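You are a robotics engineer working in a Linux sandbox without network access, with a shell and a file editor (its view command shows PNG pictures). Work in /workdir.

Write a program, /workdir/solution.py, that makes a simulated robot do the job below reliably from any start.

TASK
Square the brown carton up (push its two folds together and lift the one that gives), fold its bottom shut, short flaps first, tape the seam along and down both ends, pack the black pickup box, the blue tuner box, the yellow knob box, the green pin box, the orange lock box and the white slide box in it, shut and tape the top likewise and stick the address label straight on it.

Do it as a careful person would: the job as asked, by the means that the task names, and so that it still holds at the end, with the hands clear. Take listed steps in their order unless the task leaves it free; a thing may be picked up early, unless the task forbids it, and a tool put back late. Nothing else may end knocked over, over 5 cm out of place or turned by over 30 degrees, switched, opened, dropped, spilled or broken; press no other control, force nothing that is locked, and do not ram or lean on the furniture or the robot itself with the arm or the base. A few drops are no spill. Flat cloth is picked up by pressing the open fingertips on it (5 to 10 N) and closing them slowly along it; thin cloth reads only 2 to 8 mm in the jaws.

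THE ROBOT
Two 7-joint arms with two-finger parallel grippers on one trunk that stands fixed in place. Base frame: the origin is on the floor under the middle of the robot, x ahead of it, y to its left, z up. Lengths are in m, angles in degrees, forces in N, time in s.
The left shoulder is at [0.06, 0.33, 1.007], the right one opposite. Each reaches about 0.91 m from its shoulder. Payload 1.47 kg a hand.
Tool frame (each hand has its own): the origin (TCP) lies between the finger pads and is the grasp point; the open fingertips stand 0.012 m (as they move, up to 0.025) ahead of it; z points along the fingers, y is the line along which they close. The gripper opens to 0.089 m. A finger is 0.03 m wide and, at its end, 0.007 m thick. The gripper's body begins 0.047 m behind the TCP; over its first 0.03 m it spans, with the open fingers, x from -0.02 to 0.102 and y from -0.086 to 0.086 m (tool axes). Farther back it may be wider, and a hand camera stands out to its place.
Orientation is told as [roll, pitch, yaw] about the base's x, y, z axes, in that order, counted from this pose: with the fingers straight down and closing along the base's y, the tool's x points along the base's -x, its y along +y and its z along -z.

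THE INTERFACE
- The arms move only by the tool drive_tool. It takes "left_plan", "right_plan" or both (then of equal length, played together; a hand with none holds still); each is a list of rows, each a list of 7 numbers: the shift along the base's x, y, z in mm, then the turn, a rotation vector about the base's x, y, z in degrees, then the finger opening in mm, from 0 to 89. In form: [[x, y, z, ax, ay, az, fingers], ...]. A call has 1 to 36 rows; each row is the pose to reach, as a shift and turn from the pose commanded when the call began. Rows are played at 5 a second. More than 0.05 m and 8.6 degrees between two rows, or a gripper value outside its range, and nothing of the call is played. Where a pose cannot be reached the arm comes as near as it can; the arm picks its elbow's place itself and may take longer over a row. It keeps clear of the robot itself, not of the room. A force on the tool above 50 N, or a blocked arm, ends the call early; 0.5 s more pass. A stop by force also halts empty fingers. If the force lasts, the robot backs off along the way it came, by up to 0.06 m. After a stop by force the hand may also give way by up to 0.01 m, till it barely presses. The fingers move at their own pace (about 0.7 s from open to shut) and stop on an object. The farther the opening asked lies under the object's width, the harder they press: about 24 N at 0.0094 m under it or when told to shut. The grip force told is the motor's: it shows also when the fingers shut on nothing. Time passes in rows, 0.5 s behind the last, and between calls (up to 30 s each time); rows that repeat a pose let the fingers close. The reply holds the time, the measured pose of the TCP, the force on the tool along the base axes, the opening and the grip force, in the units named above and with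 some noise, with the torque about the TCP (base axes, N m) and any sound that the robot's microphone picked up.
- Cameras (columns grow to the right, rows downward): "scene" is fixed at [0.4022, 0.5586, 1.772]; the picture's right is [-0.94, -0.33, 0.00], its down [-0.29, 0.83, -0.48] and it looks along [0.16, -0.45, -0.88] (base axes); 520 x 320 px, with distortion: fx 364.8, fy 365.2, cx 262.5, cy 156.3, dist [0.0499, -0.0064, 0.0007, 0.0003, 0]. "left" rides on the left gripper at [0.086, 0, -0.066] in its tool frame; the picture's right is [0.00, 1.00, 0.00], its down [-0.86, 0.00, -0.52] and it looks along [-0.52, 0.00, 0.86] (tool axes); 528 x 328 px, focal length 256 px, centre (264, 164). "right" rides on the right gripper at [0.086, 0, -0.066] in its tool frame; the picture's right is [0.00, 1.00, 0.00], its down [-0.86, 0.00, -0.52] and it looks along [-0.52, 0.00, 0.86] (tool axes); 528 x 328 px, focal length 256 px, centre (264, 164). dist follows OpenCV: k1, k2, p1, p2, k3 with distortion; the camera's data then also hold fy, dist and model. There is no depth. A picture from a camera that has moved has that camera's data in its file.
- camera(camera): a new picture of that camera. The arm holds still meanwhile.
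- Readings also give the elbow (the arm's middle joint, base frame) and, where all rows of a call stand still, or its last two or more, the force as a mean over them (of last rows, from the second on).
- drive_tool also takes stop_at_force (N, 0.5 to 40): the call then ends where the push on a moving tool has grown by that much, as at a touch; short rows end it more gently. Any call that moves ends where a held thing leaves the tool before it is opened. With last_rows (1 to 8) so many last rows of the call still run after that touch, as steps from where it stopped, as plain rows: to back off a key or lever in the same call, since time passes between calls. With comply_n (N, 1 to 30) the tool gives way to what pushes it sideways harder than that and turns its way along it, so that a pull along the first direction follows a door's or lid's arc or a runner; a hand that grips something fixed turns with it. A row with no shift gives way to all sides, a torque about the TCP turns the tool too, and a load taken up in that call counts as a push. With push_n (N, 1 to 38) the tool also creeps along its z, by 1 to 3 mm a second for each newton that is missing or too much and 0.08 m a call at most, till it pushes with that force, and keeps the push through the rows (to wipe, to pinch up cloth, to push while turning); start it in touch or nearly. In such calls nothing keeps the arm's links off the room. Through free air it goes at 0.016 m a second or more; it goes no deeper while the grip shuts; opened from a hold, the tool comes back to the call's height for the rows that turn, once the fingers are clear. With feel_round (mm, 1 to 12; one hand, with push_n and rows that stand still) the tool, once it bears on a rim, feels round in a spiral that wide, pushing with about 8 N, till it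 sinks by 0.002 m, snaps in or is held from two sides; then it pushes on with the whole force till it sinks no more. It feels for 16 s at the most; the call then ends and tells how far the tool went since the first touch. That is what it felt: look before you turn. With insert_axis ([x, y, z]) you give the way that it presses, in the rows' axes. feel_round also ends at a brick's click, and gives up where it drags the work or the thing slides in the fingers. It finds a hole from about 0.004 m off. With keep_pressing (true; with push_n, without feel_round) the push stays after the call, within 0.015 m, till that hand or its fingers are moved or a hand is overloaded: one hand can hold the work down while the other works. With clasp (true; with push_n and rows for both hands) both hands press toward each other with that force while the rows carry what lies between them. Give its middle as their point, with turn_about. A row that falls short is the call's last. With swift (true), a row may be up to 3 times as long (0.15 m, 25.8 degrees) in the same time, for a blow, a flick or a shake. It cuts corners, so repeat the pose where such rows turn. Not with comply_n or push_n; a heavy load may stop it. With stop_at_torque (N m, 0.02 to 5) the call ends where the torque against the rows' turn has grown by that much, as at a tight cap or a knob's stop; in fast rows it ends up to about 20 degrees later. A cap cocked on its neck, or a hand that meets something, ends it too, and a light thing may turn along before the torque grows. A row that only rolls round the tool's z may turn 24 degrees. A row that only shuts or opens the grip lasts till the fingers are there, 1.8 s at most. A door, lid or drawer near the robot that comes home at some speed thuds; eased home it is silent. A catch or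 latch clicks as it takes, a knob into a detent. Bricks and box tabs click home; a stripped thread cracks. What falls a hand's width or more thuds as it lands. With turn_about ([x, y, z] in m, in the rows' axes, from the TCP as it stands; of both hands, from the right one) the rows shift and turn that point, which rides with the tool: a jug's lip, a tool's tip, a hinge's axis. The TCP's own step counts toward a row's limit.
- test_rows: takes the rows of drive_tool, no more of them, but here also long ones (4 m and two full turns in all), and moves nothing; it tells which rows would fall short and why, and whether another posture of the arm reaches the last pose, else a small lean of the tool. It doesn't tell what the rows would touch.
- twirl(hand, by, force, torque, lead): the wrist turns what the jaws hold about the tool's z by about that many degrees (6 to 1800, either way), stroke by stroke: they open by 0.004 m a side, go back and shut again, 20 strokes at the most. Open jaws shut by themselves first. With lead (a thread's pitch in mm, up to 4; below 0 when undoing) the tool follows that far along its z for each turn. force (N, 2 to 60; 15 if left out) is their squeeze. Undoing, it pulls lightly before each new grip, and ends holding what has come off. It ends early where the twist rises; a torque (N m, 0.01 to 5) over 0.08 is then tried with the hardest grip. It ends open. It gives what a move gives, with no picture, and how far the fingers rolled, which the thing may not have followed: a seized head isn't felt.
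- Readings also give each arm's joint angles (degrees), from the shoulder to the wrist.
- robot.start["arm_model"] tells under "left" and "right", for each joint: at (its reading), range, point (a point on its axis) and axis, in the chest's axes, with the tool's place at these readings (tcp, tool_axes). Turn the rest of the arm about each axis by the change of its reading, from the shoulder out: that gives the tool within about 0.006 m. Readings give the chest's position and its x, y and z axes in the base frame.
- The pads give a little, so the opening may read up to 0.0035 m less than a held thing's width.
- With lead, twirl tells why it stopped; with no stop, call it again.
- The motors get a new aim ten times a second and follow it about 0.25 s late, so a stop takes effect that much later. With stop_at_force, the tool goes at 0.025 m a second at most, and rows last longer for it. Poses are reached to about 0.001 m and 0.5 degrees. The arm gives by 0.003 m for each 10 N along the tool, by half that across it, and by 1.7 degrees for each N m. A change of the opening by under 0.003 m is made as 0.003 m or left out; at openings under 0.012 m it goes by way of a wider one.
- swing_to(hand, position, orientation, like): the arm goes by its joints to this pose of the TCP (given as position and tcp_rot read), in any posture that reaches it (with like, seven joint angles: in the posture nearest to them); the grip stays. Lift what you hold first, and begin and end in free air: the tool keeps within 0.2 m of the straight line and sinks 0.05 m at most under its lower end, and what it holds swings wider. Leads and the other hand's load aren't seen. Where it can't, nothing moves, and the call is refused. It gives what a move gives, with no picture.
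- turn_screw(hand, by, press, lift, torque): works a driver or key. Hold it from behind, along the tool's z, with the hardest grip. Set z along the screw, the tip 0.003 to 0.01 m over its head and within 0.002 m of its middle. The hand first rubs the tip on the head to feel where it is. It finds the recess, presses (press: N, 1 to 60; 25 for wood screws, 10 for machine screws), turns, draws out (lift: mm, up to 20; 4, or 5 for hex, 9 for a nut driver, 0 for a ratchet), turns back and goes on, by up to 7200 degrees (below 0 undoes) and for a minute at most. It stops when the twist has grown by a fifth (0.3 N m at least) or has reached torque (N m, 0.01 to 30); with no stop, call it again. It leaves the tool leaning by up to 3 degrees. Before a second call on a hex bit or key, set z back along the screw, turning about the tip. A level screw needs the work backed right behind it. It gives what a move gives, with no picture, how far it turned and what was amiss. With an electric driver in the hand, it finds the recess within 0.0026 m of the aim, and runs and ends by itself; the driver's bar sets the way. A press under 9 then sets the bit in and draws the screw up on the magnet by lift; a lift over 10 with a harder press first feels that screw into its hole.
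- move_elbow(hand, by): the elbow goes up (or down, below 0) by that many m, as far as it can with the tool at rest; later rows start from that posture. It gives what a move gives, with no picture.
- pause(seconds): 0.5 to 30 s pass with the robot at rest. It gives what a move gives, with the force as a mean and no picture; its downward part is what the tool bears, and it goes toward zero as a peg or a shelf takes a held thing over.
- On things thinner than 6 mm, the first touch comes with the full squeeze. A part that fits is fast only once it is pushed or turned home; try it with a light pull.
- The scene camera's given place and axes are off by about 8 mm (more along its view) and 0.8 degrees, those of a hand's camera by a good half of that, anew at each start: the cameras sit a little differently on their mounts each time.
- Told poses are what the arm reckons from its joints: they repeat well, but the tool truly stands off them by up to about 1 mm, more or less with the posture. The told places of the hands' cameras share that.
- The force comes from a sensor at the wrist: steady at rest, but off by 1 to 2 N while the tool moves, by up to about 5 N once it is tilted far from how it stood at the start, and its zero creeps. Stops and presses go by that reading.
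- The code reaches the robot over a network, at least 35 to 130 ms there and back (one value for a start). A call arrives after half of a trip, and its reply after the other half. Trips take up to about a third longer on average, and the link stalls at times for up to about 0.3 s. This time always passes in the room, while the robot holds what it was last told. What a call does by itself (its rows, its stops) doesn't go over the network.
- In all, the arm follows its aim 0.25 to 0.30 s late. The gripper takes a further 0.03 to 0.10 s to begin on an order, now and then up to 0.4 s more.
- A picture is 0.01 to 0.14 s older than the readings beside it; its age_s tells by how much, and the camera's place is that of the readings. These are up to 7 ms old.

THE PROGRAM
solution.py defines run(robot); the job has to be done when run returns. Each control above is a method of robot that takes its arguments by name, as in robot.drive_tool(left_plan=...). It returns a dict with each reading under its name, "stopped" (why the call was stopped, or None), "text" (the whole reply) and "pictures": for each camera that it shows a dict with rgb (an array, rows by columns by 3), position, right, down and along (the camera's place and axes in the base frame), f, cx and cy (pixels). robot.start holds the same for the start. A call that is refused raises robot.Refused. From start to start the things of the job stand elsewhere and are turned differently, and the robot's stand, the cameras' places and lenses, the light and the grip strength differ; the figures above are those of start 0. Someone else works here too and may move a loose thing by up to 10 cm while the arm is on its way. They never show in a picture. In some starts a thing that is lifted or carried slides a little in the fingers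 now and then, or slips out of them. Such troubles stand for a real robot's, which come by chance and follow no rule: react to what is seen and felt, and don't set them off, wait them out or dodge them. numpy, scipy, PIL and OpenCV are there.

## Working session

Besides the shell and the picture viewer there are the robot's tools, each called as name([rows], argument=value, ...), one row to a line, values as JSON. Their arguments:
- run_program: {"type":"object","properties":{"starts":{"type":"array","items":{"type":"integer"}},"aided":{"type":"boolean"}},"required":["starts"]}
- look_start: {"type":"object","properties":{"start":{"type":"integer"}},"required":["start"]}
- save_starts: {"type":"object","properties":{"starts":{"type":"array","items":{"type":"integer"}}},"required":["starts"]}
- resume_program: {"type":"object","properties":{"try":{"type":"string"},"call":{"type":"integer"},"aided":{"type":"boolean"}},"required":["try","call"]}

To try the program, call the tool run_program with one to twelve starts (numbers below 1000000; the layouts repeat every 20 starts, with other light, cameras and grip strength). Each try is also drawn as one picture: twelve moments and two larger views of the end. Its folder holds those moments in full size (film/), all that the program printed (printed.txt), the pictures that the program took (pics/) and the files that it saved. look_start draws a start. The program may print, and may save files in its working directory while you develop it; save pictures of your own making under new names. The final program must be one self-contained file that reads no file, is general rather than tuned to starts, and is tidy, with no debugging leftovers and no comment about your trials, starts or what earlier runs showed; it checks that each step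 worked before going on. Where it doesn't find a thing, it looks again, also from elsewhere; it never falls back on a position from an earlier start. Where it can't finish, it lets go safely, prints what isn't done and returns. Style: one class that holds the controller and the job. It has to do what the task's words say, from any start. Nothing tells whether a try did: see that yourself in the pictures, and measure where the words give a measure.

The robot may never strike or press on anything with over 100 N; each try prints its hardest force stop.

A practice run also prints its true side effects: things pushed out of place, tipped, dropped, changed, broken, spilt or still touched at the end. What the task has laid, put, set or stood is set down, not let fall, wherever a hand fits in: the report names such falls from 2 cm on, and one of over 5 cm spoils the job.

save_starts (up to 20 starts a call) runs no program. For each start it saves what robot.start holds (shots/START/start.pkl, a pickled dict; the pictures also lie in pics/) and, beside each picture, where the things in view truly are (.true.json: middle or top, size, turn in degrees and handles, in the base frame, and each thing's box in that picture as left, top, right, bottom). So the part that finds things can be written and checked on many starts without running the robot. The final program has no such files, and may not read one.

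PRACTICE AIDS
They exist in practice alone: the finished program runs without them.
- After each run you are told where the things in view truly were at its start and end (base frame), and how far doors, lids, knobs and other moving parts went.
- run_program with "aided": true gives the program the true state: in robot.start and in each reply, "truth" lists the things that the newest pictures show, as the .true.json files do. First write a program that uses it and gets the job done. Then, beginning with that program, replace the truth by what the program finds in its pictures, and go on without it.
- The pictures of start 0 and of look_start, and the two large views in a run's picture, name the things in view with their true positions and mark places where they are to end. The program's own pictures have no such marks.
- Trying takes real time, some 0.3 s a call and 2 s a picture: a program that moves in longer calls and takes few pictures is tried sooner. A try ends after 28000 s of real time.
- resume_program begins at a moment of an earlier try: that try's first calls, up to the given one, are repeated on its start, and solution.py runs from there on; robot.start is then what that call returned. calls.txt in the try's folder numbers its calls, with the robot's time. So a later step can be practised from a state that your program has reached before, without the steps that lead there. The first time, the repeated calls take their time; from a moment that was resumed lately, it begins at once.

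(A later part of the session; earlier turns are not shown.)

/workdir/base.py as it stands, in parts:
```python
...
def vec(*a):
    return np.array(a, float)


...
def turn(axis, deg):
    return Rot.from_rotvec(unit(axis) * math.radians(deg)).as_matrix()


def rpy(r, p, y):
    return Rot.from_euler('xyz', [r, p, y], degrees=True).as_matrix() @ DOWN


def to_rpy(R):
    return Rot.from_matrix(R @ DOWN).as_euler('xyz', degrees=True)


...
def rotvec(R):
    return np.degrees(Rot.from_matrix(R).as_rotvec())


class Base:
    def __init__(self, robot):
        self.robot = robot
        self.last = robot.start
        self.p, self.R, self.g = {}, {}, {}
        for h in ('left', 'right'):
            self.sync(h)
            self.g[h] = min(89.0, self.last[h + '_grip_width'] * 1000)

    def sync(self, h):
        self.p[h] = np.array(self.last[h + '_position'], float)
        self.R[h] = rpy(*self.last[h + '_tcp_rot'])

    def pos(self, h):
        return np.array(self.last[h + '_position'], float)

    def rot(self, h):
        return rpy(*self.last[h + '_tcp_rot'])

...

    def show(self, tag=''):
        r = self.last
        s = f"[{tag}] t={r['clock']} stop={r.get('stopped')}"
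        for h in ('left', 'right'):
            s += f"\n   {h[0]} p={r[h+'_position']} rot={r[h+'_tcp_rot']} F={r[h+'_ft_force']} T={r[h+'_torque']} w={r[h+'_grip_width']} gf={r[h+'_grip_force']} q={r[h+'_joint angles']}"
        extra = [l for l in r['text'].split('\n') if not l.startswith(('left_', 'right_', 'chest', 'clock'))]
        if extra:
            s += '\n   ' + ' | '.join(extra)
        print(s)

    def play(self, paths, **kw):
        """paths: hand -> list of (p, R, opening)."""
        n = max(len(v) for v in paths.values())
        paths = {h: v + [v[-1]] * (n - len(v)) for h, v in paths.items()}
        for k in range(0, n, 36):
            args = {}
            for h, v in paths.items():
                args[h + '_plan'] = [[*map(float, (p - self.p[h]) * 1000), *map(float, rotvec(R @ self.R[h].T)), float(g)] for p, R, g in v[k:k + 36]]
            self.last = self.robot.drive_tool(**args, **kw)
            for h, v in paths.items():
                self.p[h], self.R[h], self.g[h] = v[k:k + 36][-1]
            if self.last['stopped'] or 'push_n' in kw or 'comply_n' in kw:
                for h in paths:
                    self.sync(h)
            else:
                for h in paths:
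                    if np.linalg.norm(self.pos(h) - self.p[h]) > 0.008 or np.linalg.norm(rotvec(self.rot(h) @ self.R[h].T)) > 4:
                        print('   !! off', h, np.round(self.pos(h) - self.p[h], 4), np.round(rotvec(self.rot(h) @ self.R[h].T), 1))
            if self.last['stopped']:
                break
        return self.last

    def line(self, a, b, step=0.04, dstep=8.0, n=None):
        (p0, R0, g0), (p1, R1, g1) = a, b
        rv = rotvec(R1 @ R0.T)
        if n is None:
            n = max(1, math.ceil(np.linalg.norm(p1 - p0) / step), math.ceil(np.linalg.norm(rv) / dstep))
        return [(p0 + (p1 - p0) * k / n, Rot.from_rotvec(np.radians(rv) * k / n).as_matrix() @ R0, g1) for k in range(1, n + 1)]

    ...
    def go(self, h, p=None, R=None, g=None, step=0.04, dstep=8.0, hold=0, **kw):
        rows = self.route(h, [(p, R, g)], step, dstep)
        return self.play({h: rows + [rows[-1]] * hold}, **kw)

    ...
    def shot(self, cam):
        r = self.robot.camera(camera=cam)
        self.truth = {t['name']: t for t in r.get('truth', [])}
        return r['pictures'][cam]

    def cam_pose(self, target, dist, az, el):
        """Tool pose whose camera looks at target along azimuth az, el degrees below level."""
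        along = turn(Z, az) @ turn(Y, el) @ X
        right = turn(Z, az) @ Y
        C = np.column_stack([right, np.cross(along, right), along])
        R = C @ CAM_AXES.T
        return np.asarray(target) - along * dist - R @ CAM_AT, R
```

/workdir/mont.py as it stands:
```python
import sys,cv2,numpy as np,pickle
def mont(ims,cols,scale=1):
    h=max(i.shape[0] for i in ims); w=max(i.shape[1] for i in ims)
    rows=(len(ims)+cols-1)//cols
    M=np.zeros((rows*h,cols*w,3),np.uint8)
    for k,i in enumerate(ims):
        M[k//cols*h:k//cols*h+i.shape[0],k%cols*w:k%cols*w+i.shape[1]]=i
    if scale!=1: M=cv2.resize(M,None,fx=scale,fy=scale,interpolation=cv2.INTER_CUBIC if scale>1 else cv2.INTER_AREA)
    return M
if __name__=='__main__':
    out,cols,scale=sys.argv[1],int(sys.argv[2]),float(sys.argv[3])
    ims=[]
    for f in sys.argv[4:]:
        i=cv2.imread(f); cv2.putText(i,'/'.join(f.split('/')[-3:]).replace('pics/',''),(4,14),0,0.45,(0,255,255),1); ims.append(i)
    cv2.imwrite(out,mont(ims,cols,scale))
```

View /workdir/v/a.png

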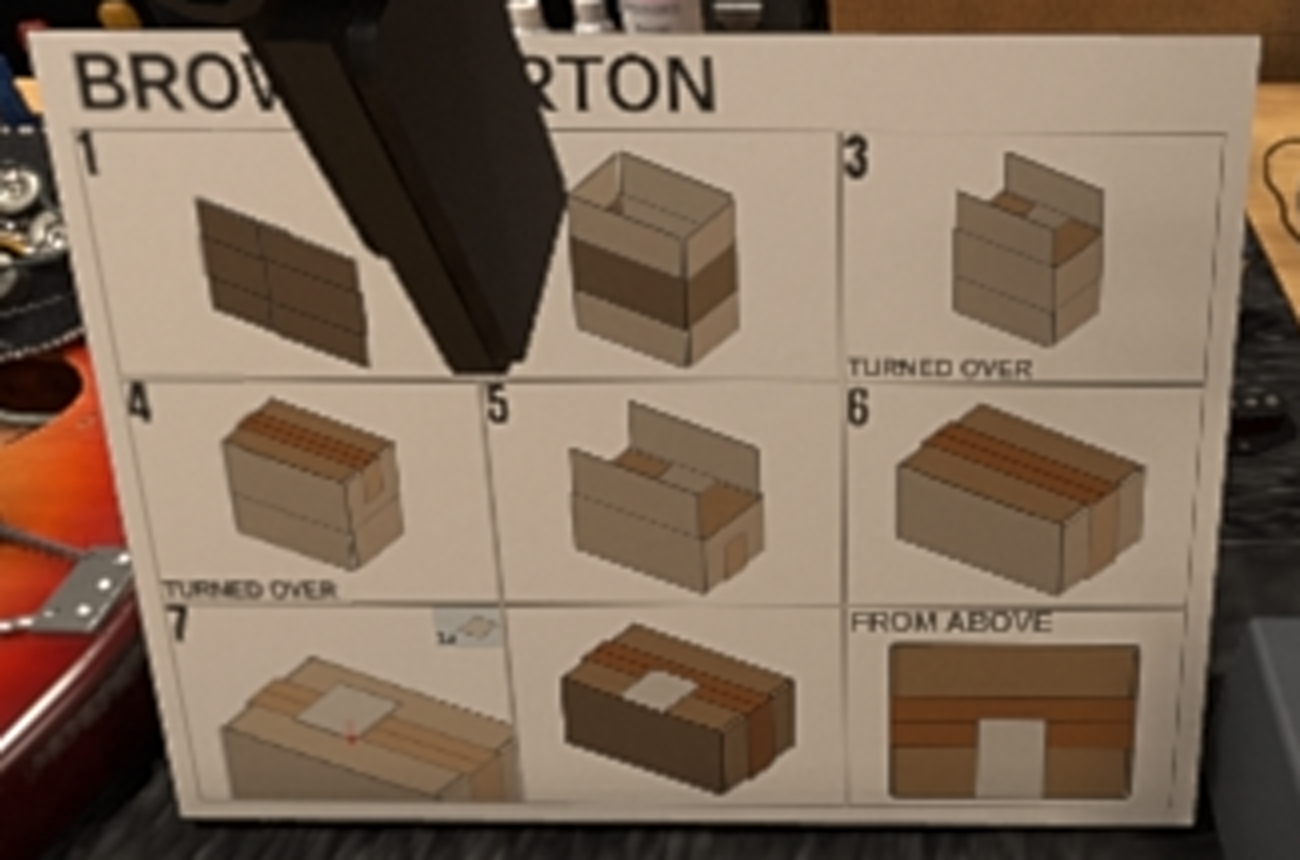

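View /workdir/v/b.png

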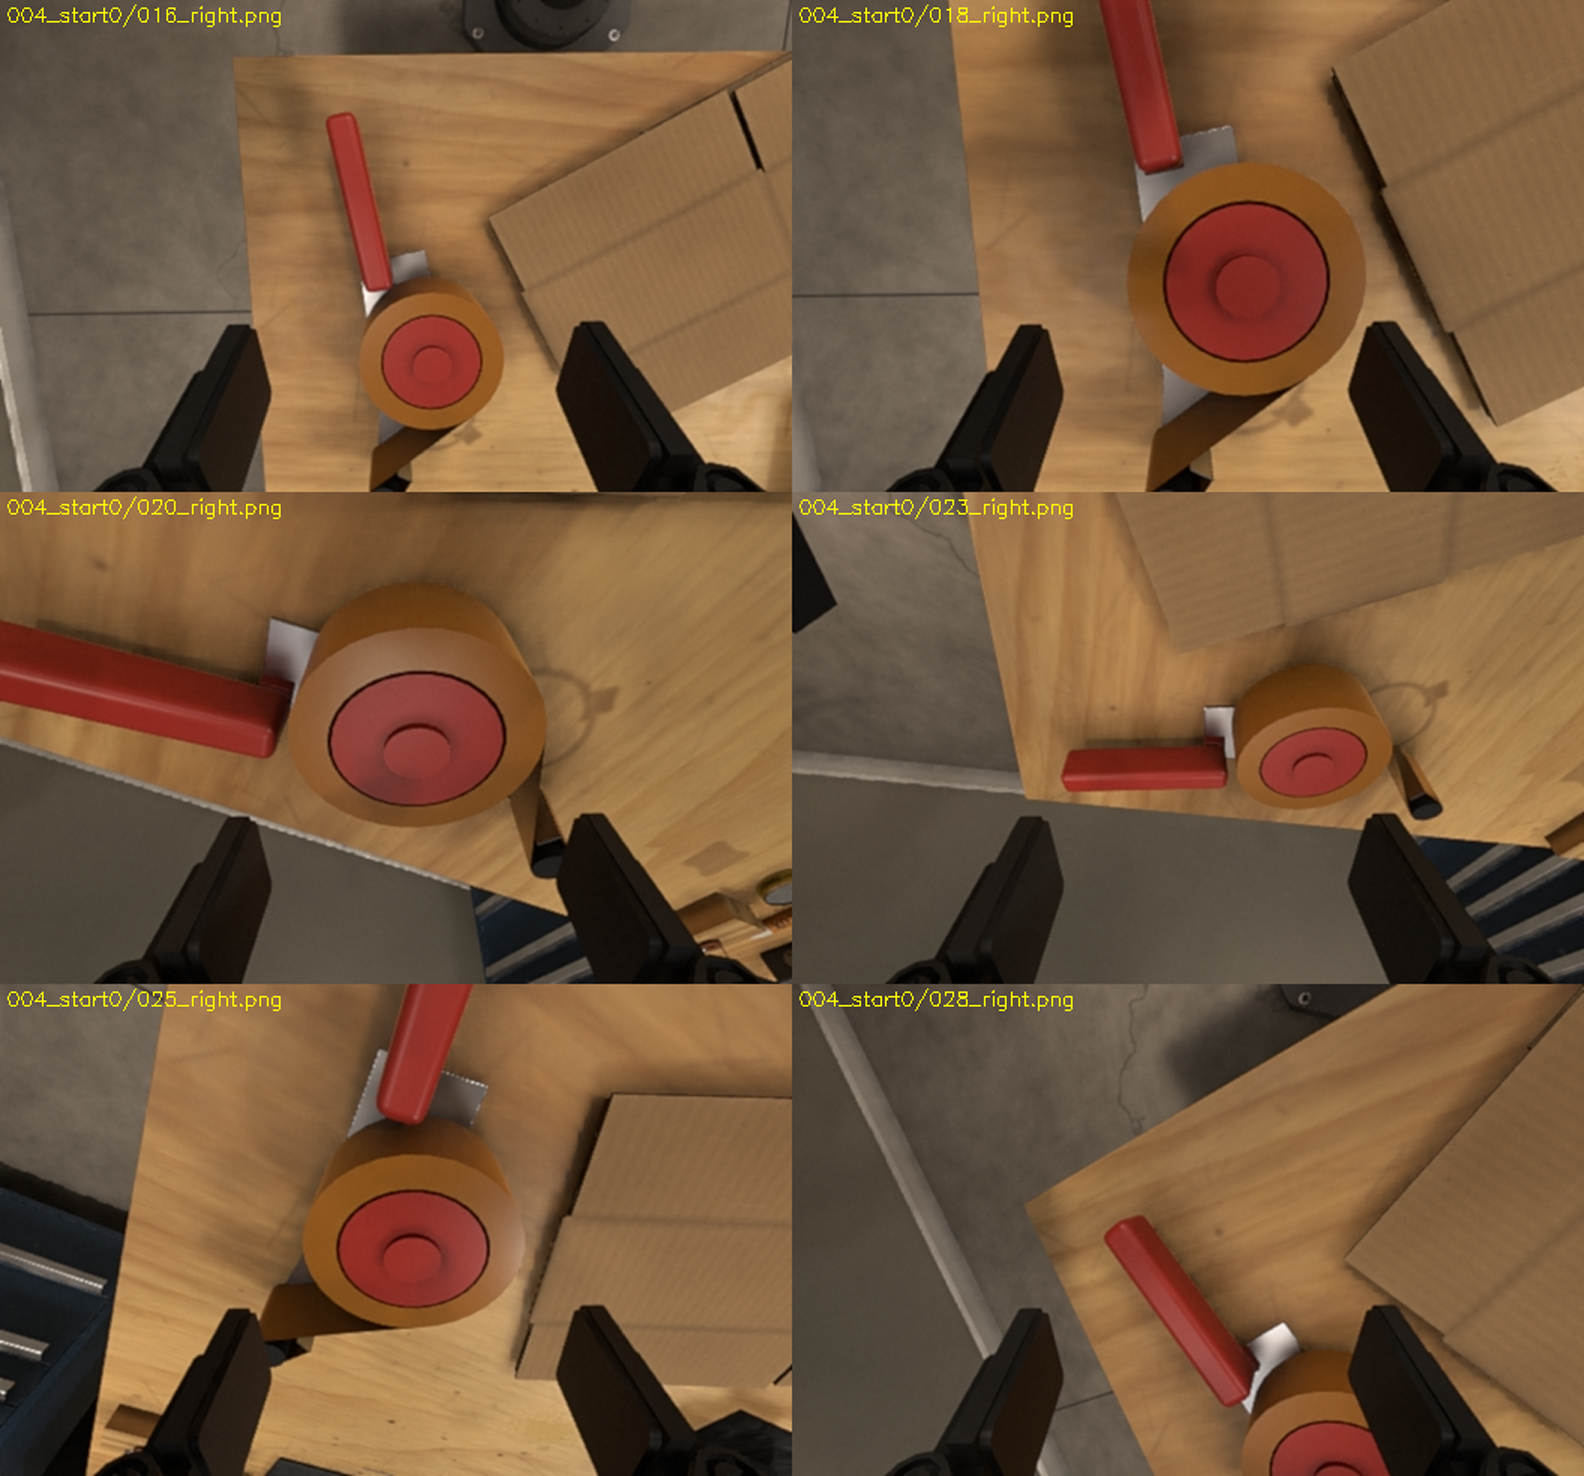

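```bash
cd /workdir; python3 -c "
import cv2,glob
print(cv2.imread('runs/004_start0/film.png').shape)
for f in sorted(glob.glob('runs/004_start0/film/*')): print(f,cv2.imread(f).shape)
"; cat runs/004_start0/calls.txt | head -5
```

```text
(1000, 1280, 3)
runs/004_start0/film/00_0s.png (400, 640, 3)
runs/004_start0/film/01_6s.png (400, 640, 3)
runs/004_start0/film/02_6s.png (400, 640, 3)
runs/004_start0/film/03_11s.png (400, 640, 3)
runs/004_start0/film/04_11s.png (400, 640, 3)
runs/004_start0/film/05_19s.png (400, 640, 3)
runs/004_start0/film/06_19s.png (400, 640, 3)
runs/004_start0/film/07_25s.png (400, 640, 3)
runs/004_start0/film/08_25s.png (400, 640, 3)
runs/004_start0/film/09_31s.png (400, 640, 3)
runs/004_start0/film/10_31s.png (400, 640, 3)
runs/004_start0/film/11_31s.png (400, 640, 3)
1 3.4 s drive_tool
2 3.5 s camera
3 4.8 s drive_tool
4 4.9 s camera
5 5.9 s drive_tool
```

View /workdir/runs/004_start0/film.png

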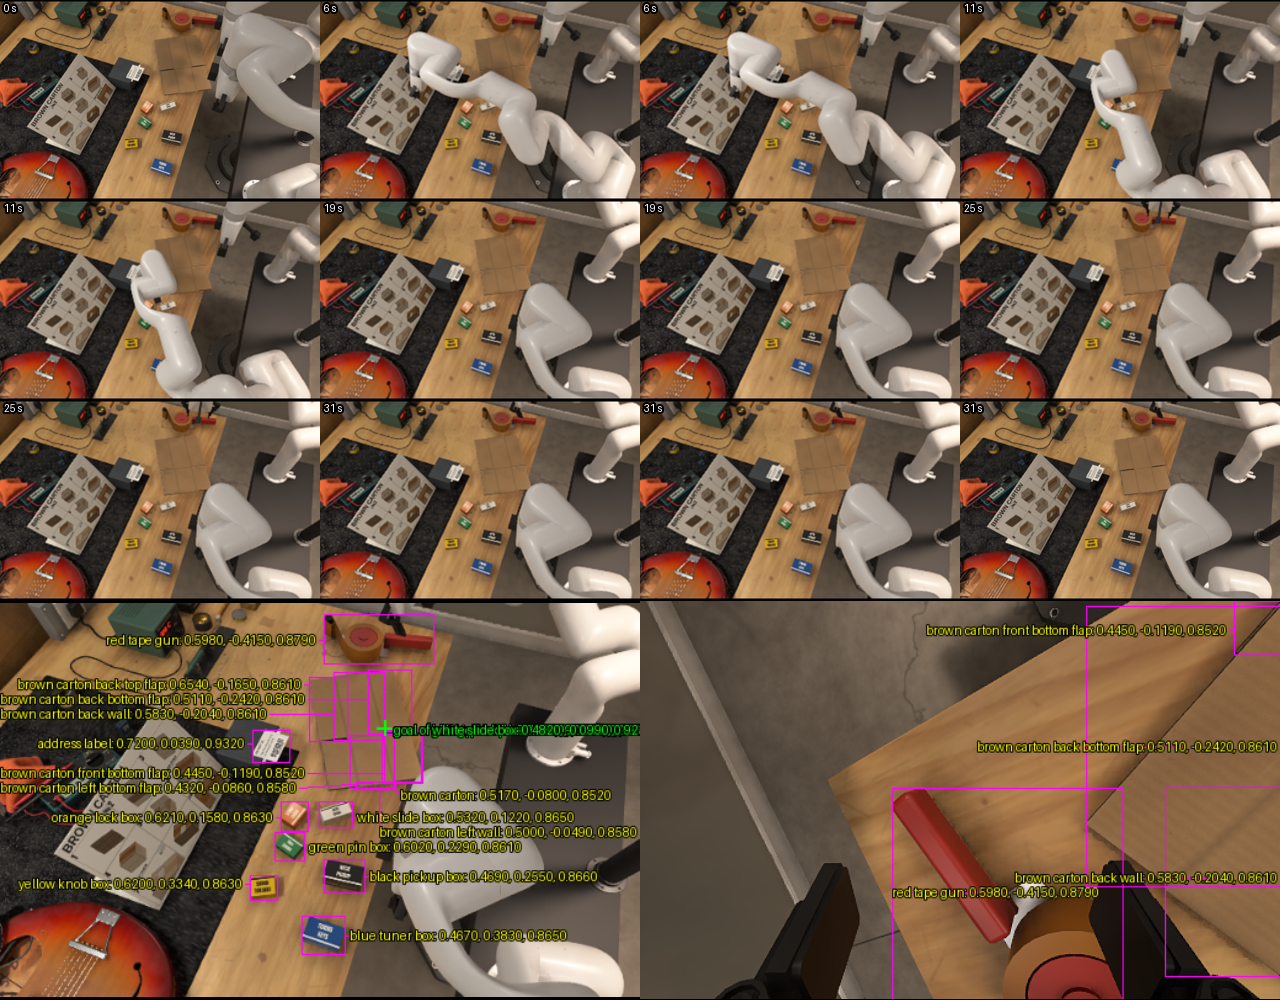

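```bash
cd /workdir; cat > geo.py <<'EOF'
import json, cv2, numpy as np
def load(path):
    p=json.load(open(path.replace('.png','.json')))
    for k in ('position','right','down','along'): p[k]=np.array(p[k])
    p['rgb']=cv2.imread(path)[:,:,::-1].copy()
    return p
def project(pic,P):
    d=np.asarray(P,float)-pic['position']
    z=d@pic['along']; x=d@pic['right']/z; y=d@pic['down']/z
    if 'dist' in pic:
        k1,k2,p1,p2,k3=pic['dist']; r=x*x+y*y; s=1+r*(k1+r*(k2+r*k3))
        x,y=x*s+2*p1*x*y+p2*(r+2*x*x), y*s+p1*(r+2*y*y)+2*p2*x*y
    return np.stack([pic['cx']+pic['f']*x,pic['cy']+pic.get('fy',pic['f'])*y],-1)
def ray(pic,u,v):
    x=(u-pic['cx'])/pic['f']; y=(v-pic['cy'])/pic.get('fy',pic['f'])
    if 'dist' in pic:
        x,y=cv2.undistortPoints(np.array([[[x,y]]],float),np.eye(3),np.array(pic['dist']))[0,0]
    return pic['along']+x*pic['right']+y*pic['down']
def hit(pic,u,v,z):
    r=ray(pic,u,v); return pic['position']+r*(z-pic['position'][2])/r[2]
def tri(obs):
    A=np.zeros((3,3)); b=np.zeros(3)
    for pic,u,v in obs:
        r=ray(pic,u,v); r/=np.linalg.norm(r); M=np.eye(3)-np.outer(r,r); A+=M; b+=M@pic['position']
    return np.linalg.solve(A,b)
def plane(pic,o,ex,ey,a,b,res):
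    """image of plane o+s*ex+t*ey; columns s in a, rows t in b"""
    s=np.arange(a[0],a[1],res); t=np.arange(b[0],b[1],res)
    P=np.asarray(o)+s[None,:,None]*np.asarray(ex)+t[:,None,None]*np.asarray(ey)
    uv=project(pic,P).astype(np.float32)-0.5
    return cv2.remap(pic['rgb'],uv[...,0],uv[...,1],cv2.INTER_CUBIC)
def grid(im,a,b,res,step=0.01):
    im=im.copy(); ov=im.copy()
    for s in np.arange(np.ceil(a[0]/step)*step,a[1],step):
        c=int(round((s-a[0])/res)); cv2.line(ov,(c,0),(c,im.shape[0]),(0,255,255),1)
        if round(s/step)%2==0: cv2.putText(im,'%d'%round(s*1000),(c-10,10),0,0.35,(255,255,255),1)
    for t in np.arange(np.ceil(b[0]/step)*step,b[1],step):
        c=int(round((t-b[0])/res)); cv2.line(ov,(0,c),(im.shape[1],c),(0,255,255),1)
        if round(t/step)%2==0: cv2.putText(im,'%d'%round(t*1000),(0,c+4),0,0.35,(255,255,255),1)
    return cv2.addWeighted(im,0.85,ov,0.15,0)
def save(name,rgb): cv2.imwrite(name,np.ascontiguousarray(rgb[:,:,::-1]))
EOF
python3 - <<'EOF'
s=open('/workdir/base.py').read()
s=s.replace("""                        print('   !! off', h, np.round(self.pos(h) - self.p[h], 4), np.round(rotvec(self.rot(h) @ self.R[h].T), 1))
""","""                        print('   !! off', h, np.round(self.pos(h) - self.p[h], 4), np.round(rotvec(self.rot(h) @ self.R[h].T), 1))
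                    if h + ' hand out of reach' in self.last['text']:
                        self.sync(h)
""")
s=s.replace("""        extra = [l for l in r['text'].split('\\n') if not l.startswith(('left_', 'right_', 'chest', 'clock'))]""","""        extra = [l for l in r['text'].split('\\n') if not l.startswith(('left_', 'right_', 'chest', 'clock')) and 'allow a turn' not in l]""")
s=s.replace("""    def show(self, tag=''):""","""    def show(self, tag='', hands=('left', 'right')):""").replace("""        for h in ('left', 'right'):
            s += f""","""        for h in hands:
            s += f""")
s+='''
    def swing(self, h, p, R, like=None):
        kw = {} if like is None else {'like': [float(a) for a in like]}
        self.last = self.robot.swing_to(hand=h, position=[float(a) for a in p], orientation=[float(a) for a in to_rpy(R)], **kw)
        self.sync(h)
        return self.last
'''
open('/workdir/base.py','w').write(s)
EOF
cat > solution.py <<'EOF'
import sys; sys.path.insert(0,'/workdir')
from base import *
def run(robot):
    b=Base(robot)
    b.go('right',(0.45,-0.5,1.15),rpy(0,0,-30))
    b.shot('right'); g=b.truth['red tape gun']; print(g)
    c=np.array(g['centre']); d=turn(Z,g['yaw'])@X
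    nose=c+d*0.12
    for tgt,dist,az,el in [(c,0.3,-90,88),(nose,0.18,-90,88),(nose,0.17,-90,50),(nose,0.17,-150,50),(nose,0.17,-200,55),(nose,0.17,-260,50),(c,0.25,-270,50)]:
        p,R=b.cam_pose(tgt,dist,az,el)
        r=b.go('right',p,R); b.show('',['right'])
        b.shot('right')
EOF
```

```text
(no output)
```

run_program(starts=[14], aided=true)

```text
start 14: the program ran to its end; ended at 18 s after 16 calls; force stops 0; side effects: none; picture: runs/005_start14/film.png
truly, at the start (base frame, m): brown carton middle [0.464, -0.237, 0.852], turned -79.0 degrees; black pickup box middle [0.36, -0.028, 0.866], turned -79.0 degrees; brown carton inside top [0.425, -0.244, 0.923], turned -79.0 degrees; blue tuner box middle [0.362, 0.112, 0.865], turned -70.0 degrees; yellow knob box middle [0.375, 0.217, 0.863], turned 93.0 degrees; green pin box middle [0.451, 0.009, 0.861], turned 152.0 degrees; orange lock box middle [0.543, 0.042, 0.863], turned -96.0 degrees; white slide box middle [0.478, 0.148, 0.865], turned 162.0 degrees; address label middle [0.62, -0.111, 0.932], turned -90.0 degrees; brown carton left bottom flap middle [0.381, -0.217, 0.858], turned to 0.0 degrees (shut 90.0, open 0.0); brown carton front bottom flap middle [0.384, -0.252, 0.852], turned to 0.0 degrees (shut 90.0, open 0.0); brown carton left wall middle [0.457, -0.203, 0.858], turned to 2.0 degrees (shut 90.0, open 0.0); brown carton back bottom flap middle [0.41, -0.39, 0.861], turned to 0.0 degrees (shut 90.0, open 0.0); brown carton left top flap middle [0.533, -0.188, 0.858], turned to 0.0 degrees (shut 90.0, open 0.0); brown carton back wall middle [0.49, -0.375, 0.861], turned to 178.0 degrees (shut 90.0, open 0.0); brown carton right bottom flap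 middle [0.42, -0.423, 0.854], turned to -0.0 degrees (shut 90.0, open 0.0)
truly, at the end (base frame, m): brown carton middle [0.464, -0.237, 0.852], turned -79.0 degrees; black pickup box middle [0.36, -0.028, 0.866], turned -79.0 degrees; blue tuner box middle [0.362, 0.112, 0.865], turned -70.0 degrees; yellow knob box middle [0.375, 0.217, 0.863], turned 93.0 degrees; green pin box middle [0.451, 0.009, 0.861], turned 152.0 degrees; orange lock box middle [0.543, 0.042, 0.863], turned -96.0 degrees; white slide box middle [0.478, 0.148, 0.865], turned 162.0 degrees; address label middle [0.62, -0.111, 0.932], turned -90.0 degrees; red tape gun middle [0.508, -0.579, 0.879], turned -3.0 degrees; brown carton right wall middle [0.496, -0.409, 0.854], turned to 2.0 degrees (shut 90.0, open 0.0); brown carton right bottom flap middle [0.42, -0.423, 0.854], turned to -0.0 degrees (shut 90.0, open 0.0); brown carton right top flap middle [0.572, -0.395, 0.854], turned to -0.0 degrees (shut 90.0, open 0.0); brown carton back wall middle [0.49, -0.375, 0.861], turned to 178.0 degrees (shut 90.0, open 0.0); brown carton back bottom flap middle [0.41, -0.39, 0.861], turned to 0.0 degrees (shut 90.0, open 0.0); brown carton back top flap middle [0.57, -0.36, 0.861], turned to 0.0 degrees (shut 90.0, open 0.0); brown carton left wall middle [0.457, -0.203, 0.858], turned to 2.0 degrees (shut 90.0, open 0.0)
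truly, parts that move: brown carton left bottom flap turns from 90 (shut) to 0 (open) degrees: 0 at the start, 0 to 0 on the way, 0 at the end; brown carton front bottom flap turns from 90 (shut) to 0 (open) degrees: 0 at the start, 0 to 0 on the way, 0 at the end; brown carton left wall turns from 90 (shut) to 0 (open) degrees: 2 at the start, 2 to 2 on the way, 2 at the end; brown carton back bottom flap turns from 90 (shut) to 0 (open) degrees: 0 at the start, 0 to 0 on the way, 0 at the end; brown carton left top flap turns from 90 (shut) to 0 (open) degrees: 0 at the start, 0 to 0 on the way, 0 at the end; brown carton back wall turns from 90 (shut) to 0 (open) degrees: 178 at the start, 178 to 178 on the way, 178 at the end; brown carton right bottom flap turns from 90 (shut) to 0 (open) degrees: -0 at the start, -0 to -0 on the way, -0 at the end; brown carton right wall turns from 90 (shut) to 0 (open) degrees: 2 at the start, 2 to 2 on the way, 2 at the end
{'name': 'red tape gun', 'centre': [0.508, -0.579, 0.879], 'size': [0.307, 0.125, 0.058], 'yaw': -3.0, 'tilt': 0, 'foot_top_z': [0.85, 0.908], 'handles': [[0.414, -0.593, 0.879]]}
[] t=4.8 stop=None
   r p=[0.509, -0.6108, 1.079] rot=[-0.3, 29.0, -90.0] F=[-0.2, 0.5, 0.0] T=[-0.04, -0.05, -0.03] w=0.0888 gf=0.0 q=[101.0, -45.7, -108.4, 60.6, -15.3, 108.3, -105.8]
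   !! off right [-0.0091  0.0023  0.0071] [-0.3 -0.2 -0.1]
[] t=6.8 stop=None
   r p=[0.6187, -0.6197, 0.9665] rot=[0.2, 28.8, -90.0] F=[-0.3, 0.6, -0.8] T=[-0.02, -0.06, -0.02] w=0.0888 gf=0.2 q=[133.3, -68.1, -121.2, 21.3, -26.4, 111.9, -110.5]
   right hand out of reach, approached as far as the arm can: row 5 (row 5: the arm is stretched; short by 0.012 m and 0.0 degrees)
[] t=8.8 stop=None
   r p=[0.6276, -0.5713, 0.9577] rot=[0.2, -8.8, -90.1] F=[-0.1, 0.6, 0.3] T=[-0.07, -0.01, -0.01] w=0.0888 gf=0.0 q=[114.8, -47.8, -109.0, 80.4, -53.7, 83.4, -84.0]
[] t=11.1 stop=None
   r p=[0.6398, -0.5778, 0.9579] rot=[0.1, -8.6, -150.2] F=[0.1, 0.0, -0.1] T=[-0.01, 0.0, -0.01] w=0.0888 gf=0.1 q=[130.2, -52.2, -120.7, 59.1, -47.4, 95.5, -32.1]
[] t=13.3 stop=None
   r p=[0.6343, -0.5876, 0.9582] rot=[0.1, -3.8, 160.1] F=[-0.2, -0.2, -0.3] T=[0.03, -0.06, 0.0] w=0.0888 gf=0.0 q=[126.2, -48.3, -125.2, 63.6, -37.0, 88.6, 13.4]
[] t=15.8 stop=None
   r p=[0.6303, -0.5994, 0.9579] rot=[0.0, -8.9, 99.8] F=[-0.2, -0.1, 0.0] T=[0.01, -0.03, -0.02] w=0.0888 gf=0.0 q=[126.5, -47.4, -132.5, 61.1, -24.9, 87.3, 66.6]
[] t=17.4 stop=None
   r p=[0.5075, -0.645, 1.0197] rot=[0.0, -9.0, 90.2] F=[-0.4, -0.4, 0.2] T=[0.04, -0.06, -0.01] w=0.0888 gf=0.1 q=[102.2, -26.6, -127.7, 83.3, -12.9, 84.2, 63.8]
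```

```bash
cd /workdir; ls runs/005_start14/pics/*right.png; python3 mont.py v/b.png 2 1.5 $(ls runs/005_start14/pics/*right.png | tail -6)
```

```text
runs/005_start14/pics/000_right.png
runs/005_start14/pics/002_right.png
runs/005_start14/pics/004_right.png
runs/005_start14/pics/007_right.png
runs/005_start14/pics/009_right.png
runs/005_start14/pics/011_right.png
runs/005_start14/pics/014_right.png
runs/005_start14/pics/016_right.png
runs/005_start14/pics/018_right.png
```

View /workdir/v/b.png

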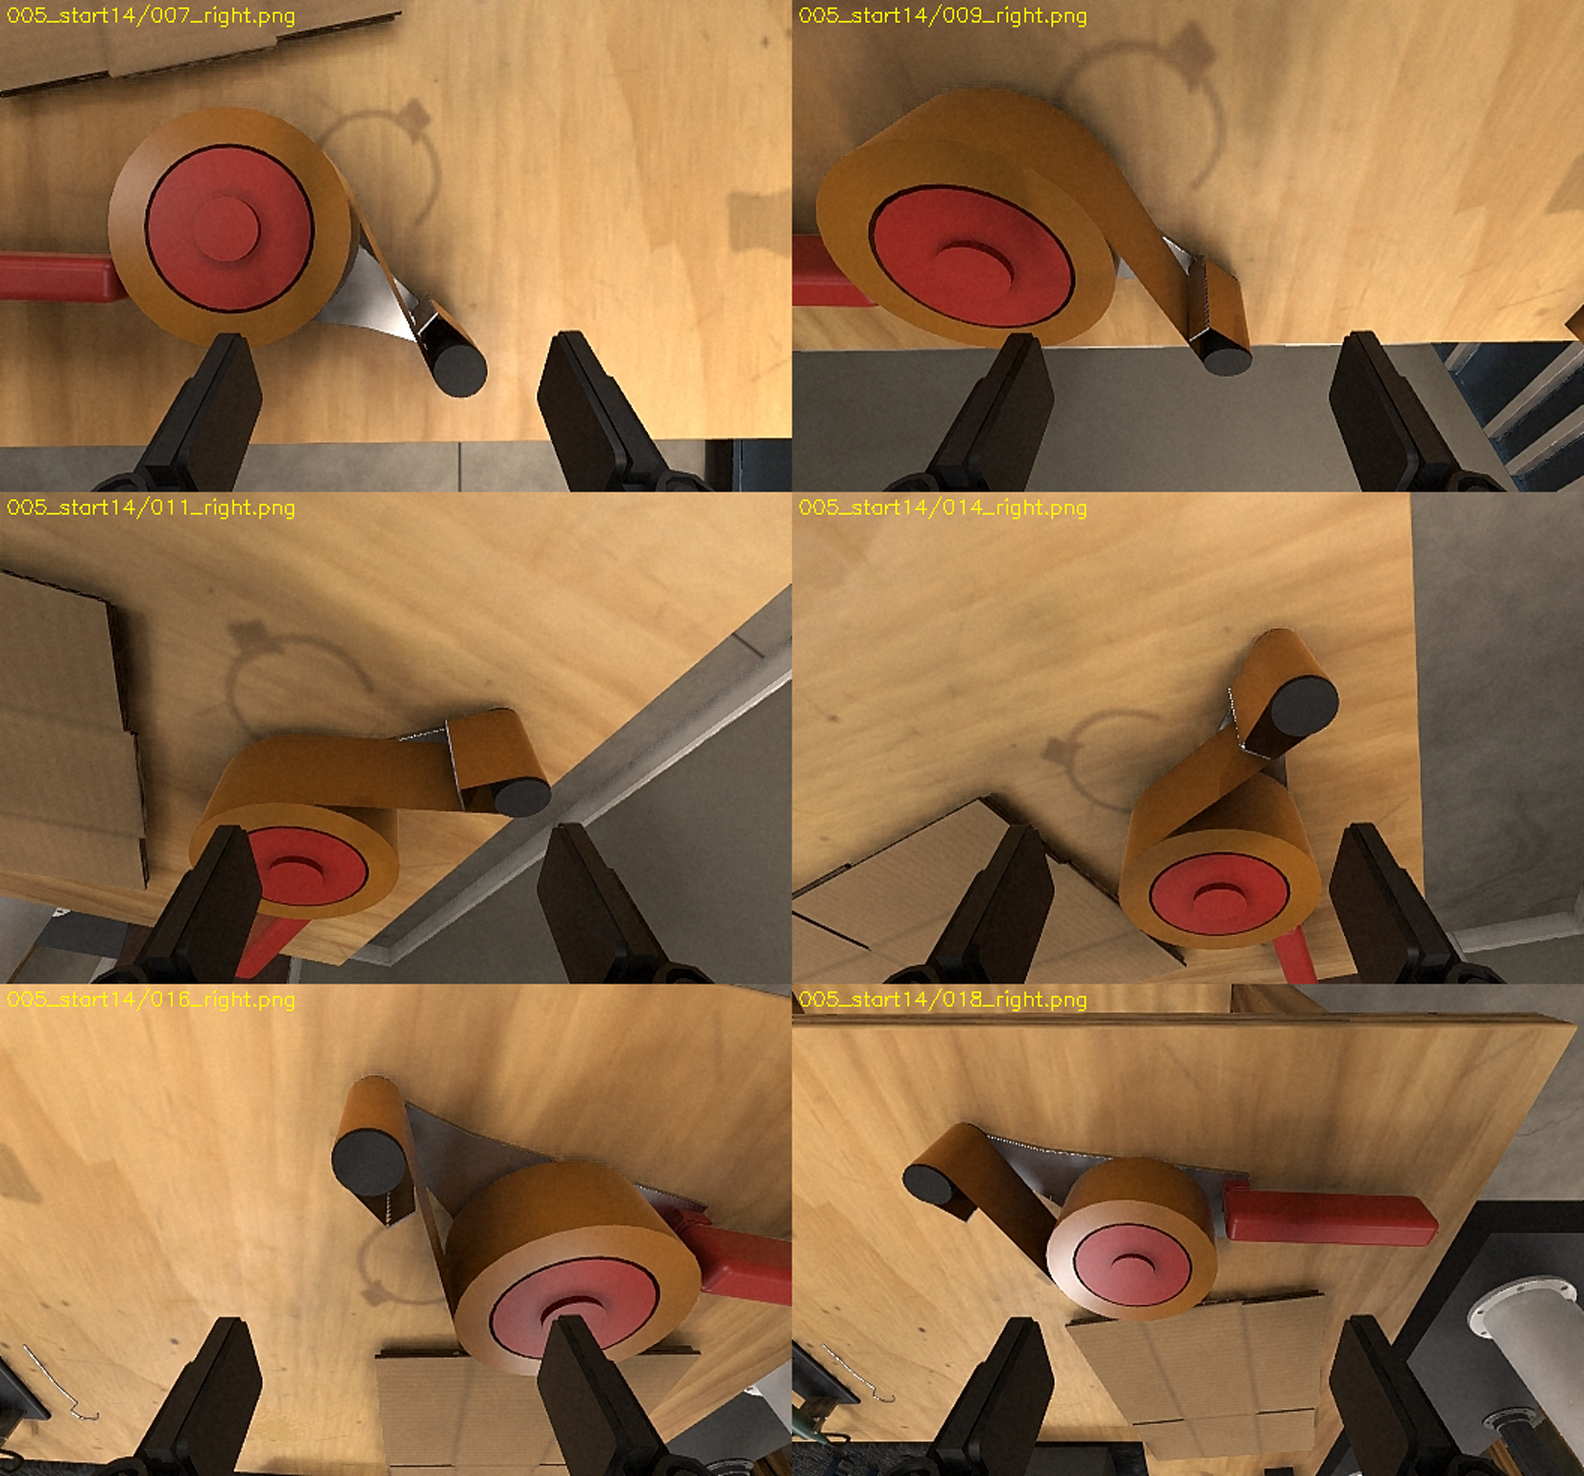

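```bash
cd /workdir; python3 - <<'EOF'
from geo import *
from base import *
from mont import mont
P=lambda n: load(f'runs/005_start14/pics/{n:03d}_right.png')
c=vec(0.508,-0.579,0); ex=turn(Z,-3)@X; ey=-turn(Z,-3)@Y
ims=[]
a=(-0.17,0.17); b=(-0.075,0.075); res=0.00022
for n,z in ((4,0.896),(7,0.904)):
    im=plane(P(n),c+z*Z,ex,ey,a,b,res); ims.append(grid(im,a,b,res))
save('v/a.png',mont(ims,1))
# triangulate roller top centre
obs=[(P(7),460/1.5,371/1.5),(P(9),(1227-792)/1.5,362/1.5),(P(11),522/1.5,(797-492)/1.5),(P(14),(1305-792)/1.5,(705-492)/1.5),(P(16),368/1.5,(1162-984)/1.5),(P(18),(927-792)/1.5,(1184-984)/1.5)]
def loc(p): return np.round([(p-c)@ex,-(p-c)@ey,p[2]],4)
p=tri(obs); print('roller',loc(p),[np.round(project(o[0],p)-o[1:],1) for o in obs])
obs=[(P(7),437/1.5,314/1.5),(P(9),(1208-792)/1.5,329/1.5),(P(11),460/1.5,(789-492)/1.5),(P(14),(1243-792)/1.5,(747-492)/1.5),(P(16),388/1.5,(1226-984)/1.5)]
p=tri(obs); print('blade tip',loc(p),[np.round(project(o[0],p)-o[1:],1) for o in obs])
obs=[(P(7),419/1.5,331/1.5),(P(9),(1192-792)/1.5,340/1.5),(P(11),464/1.5,(811-492)/1.5),(P(14),(1272-792)/1.5,(760-492)/1.5)]
p=tri(obs); print('blade root',loc(p),[np.round(project(o[0],p)-o[1:],1) for o in obs])
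obs=[(P(7),225/1.5,229/1.5),(P(9),(974-792)/1.5,271/1.5),(P(11),295/1.5,(874-492)/1.5),(P(14),(1219-792)/1.5,(903-492)/1.5),(P(18),(1132-792)/1.5,(1269-984)/1.5)]
p=tri(obs); print('hub',loc(p),[np.round(project(o[0],p)-o[1:],1) for o in obs])
EOF
```

```text
roller [ 0.1391 -0.0474  0.9074] [array([-2. , -3.2]), array([-1.6, -0.7]), array([-1. ,  0.7]), array([-0.2,  0.9]), array([-0.1, -0.7]), array([-6.2, -1.7])]
blade tip [ 0.1289 -0.0243  0.9075] [array([-0.6, -2.1]), array([-0.6,  0.4]), array([0.1, 1.7]), array([ 0.5, -0.6]), array([-2. , -1.4])]
blade root [ 0.1218 -0.0324  0.9087] [array([-0.4, -0.8]), array([-1.5,  1.8]), array([ 0.7, -0.3]), array([-1.4, -1.6])]
hub [0.0371 0.0072 0.908 ] [array([-3.5, -2.7]), array([-4.9, -0.8]), array([-0.2,  0.1]), array([ 1.5, -0.9]), array([-4.4, -2.1])]
```

View /workdir/v/a.png

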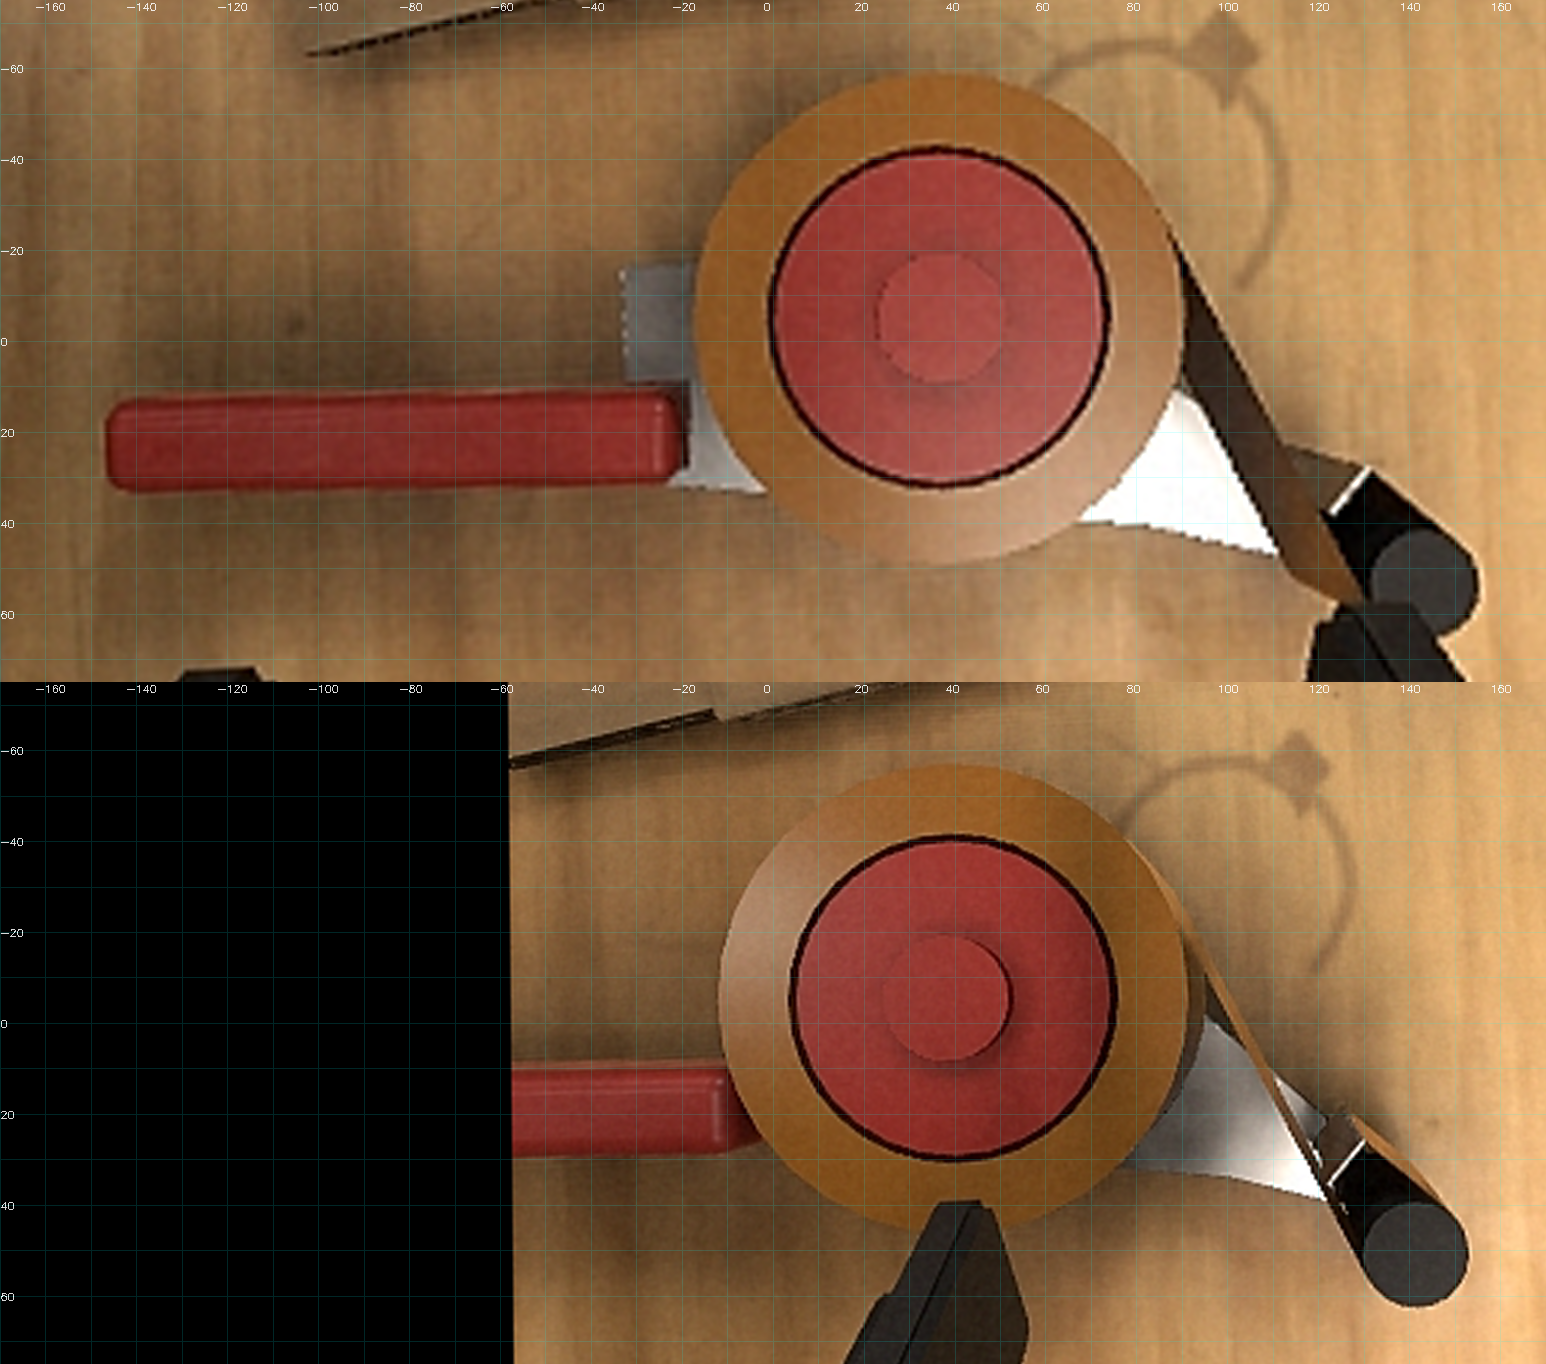

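```bash
cd /workdir; cat > solution.py <<'EOF'
import sys; sys.path.insert(0,'/workdir')
from base import *
def run(robot):
    b=Base(robot)
    T=vec(0.45,0.12,1.1)
    p,R=b.cam_pose(T+vec(0,0,0.08),0.33,90,15)
    b.go('left',T,rpy(0,0,0),0)
    b.swing('right',p,R); b.show()
    b.shot('right')
    b.go('left',T,rpy(0,0,90),0,hold=3); b.shot('right')
    b.go('left',T,rpy(0,0,90),55,hold=3); b.shot('right')
    b.go('left',T,rpy(0,0,90),89,hold=3); b.shot('right'); b.show()
EOF
```

```text
(no output)
```

run_program(starts=[14])

```text
start 14: the program ran to its end; ended at 15 s after 9 calls; force stops 0; side effects: none; picture: runs/006_start14/film.png
truly, at the start (base frame, m): brown carton middle [0.464, -0.237, 0.852], turned -79.0 degrees; black pickup box middle [0.36, -0.028, 0.866], turned -79.0 degrees; brown carton inside top [0.425, -0.244, 0.923], turned -79.0 degrees; blue tuner box middle [0.362, 0.112, 0.865], turned -70.0 degrees; yellow knob box middle [0.375, 0.217, 0.863], turned 93.0 degrees; green pin box middle [0.451, 0.009, 0.861], turned 152.0 degrees; orange lock box middle [0.543, 0.042, 0.863], turned -96.0 degrees; white slide box middle [0.478, 0.148, 0.865], turned 162.0 degrees; address label middle [0.62, -0.111, 0.932], turned -90.0 degrees; brown carton left bottom flap middle [0.381, -0.217, 0.858], turned to 0.0 degrees (shut 90.0, open 0.0); brown carton front bottom flap middle [0.384, -0.252, 0.852], turned to 0.0 degrees (shut 90.0, open 0.0); brown carton left wall middle [0.457, -0.203, 0.858], turned to 2.0 degrees (shut 90.0, open 0.0); brown carton back bottom flap middle [0.41, -0.39, 0.861], turned to 0.0 degrees (shut 90.0, open 0.0); brown carton left top flap middle [0.533, -0.188, 0.858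], turned to 0.0 degrees (shut 90.0, open 0.0); brown carton back wall middle [0.49, -0.375, 0.861], turned to 178.0 degrees (shut 90.0, open 0.0); brown carton right bottom flap middle [0.42, -0.423, 0.854], turned to -0.0 degrees (shut 90.0, open 0.0)
truly, at the end (base frame, m): brown carton middle [0.464, -0.237, 0.852], turned -79.0 degrees; black pickup box middle [0.36, -0.028, 0.866], turned -79.0 degrees; brown carton inside top [0.425, -0.244, 0.923], turned -79.0 degrees; blue tuner box middle [0.362, 0.112, 0.865], turned -70.0 degrees; yellow knob box middle [0.375, 0.217, 0.863], turned 93.0 degrees; green pin box middle [0.451, 0.009, 0.861], turned 152.0 degrees; orange lock box middle [0.543, 0.042, 0.863], turned -96.0 degrees; white slide box middle [0.478, 0.148, 0.865], turned 162.0 degrees; address label middle [0.62, -0.111, 0.932], turned -90.0 degrees; carton leaflet middle [0.781, 0.128, 0.963], turned -90.0 degrees; label feeder middle [0.673, -0.111, 0.893], turned -90.0 degrees; brown carton left top flap middle [0.533, -0.188, 0.858], turned to 0.0 degrees (shut 90.0, open 0.0); brown carton left wall middle [0.457, -0.203, 0.858], turned to 2.0 degrees (shut 90.0, open 0.0); brown carton left bottom flap middle [0.381, -0.217, 0.858], turned to 0.0 degrees (shut 90.0, open 0.0); brown carton front top flap middle [0.544, -0.222, 0.852], turned to 0.0 degrees (shut 90.0, open 0.0)
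truly, parts that move: brown carton left bottom flap turns from 90 (shut) to 0 (open) degrees: 0 at the start, 0 to 0 on the way, 0 at the end; brown carton front bottom flap turns from 90 (shut) to 0 (open) degrees: 0 at the start, 0 to 0 on the way, 0 at the end; brown carton left wall turns from 90 (shut) to 0 (open) degrees: 2 at the start, 2 to 2 on the way, 2 at the end; brown carton back bottom flap turns from 90 (shut) to 0 (open) degrees: 0 at the start, 0 to 0 on the way, 0 at the end; brown carton left top flap turns from 90 (shut) to 0 (open) degrees: 0 at the start, 0 to 0 on the way, 0 at the end; brown carton back wall turns from 90 (shut) to 0 (open) degrees: 178 at the start, 178 to 178 on the way, 178 at the end; brown carton right bottom flap turns from 90 (shut) to 0 (open) degrees: -0 at the start, -0 to -0 on the way, -0 at the end; brown carton front top flap turns from 90 (shut) to 0 (open) degrees: 0 at the start, 0 to 0 on the way, 0 at the end
[] t=6.7 stop=None
   l p=[0.4503, 0.1206, 1.0998] rot=[0.1, 0.1, -0.1] F=[-0.1, 0.4, -0.1] T=[-0.07, -0.01, 0.01] w=0.0 gf=19.9 q=[46.3, -6.8, -16.7, 102.3, -2.0, 84.4, -150.2]
   r p=[0.4503, -0.0909, 1.2773] rot=[-0.1, -43.7, 90.0] F=[-0.3, -0.3, -0.6] T=[0.09, -0.03, -0.04] w=0.0888 gf=0.0 q=[10.6, -10.6, -0.6, 90.2, 42.8, 90.6, 104.4]
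[] t=14.6 stop=None
   l p=[0.4501, 0.1201, 1.1] rot=[0.2, 0.1, 90.2] F=[-0.1, 0.0, -0.3] T=[0.0, 0.0, 0.01] w=0.0888 gf=0.0 q=[40.0, -6.6, -10.9, 102.2, -1.1, 84.4, -60.6]
   r p=[0.4502, -0.091, 1.2773] rot=[-0.2, -43.7, 90.1] F=[-0.5, -0.2, -0.8] T=[0.1, -0.06, -0.06] w=0.0888 gf=0.1 q=[10.6, -10.6, -0.6, 90.2, 42.8, 90.6, 104.3]
```

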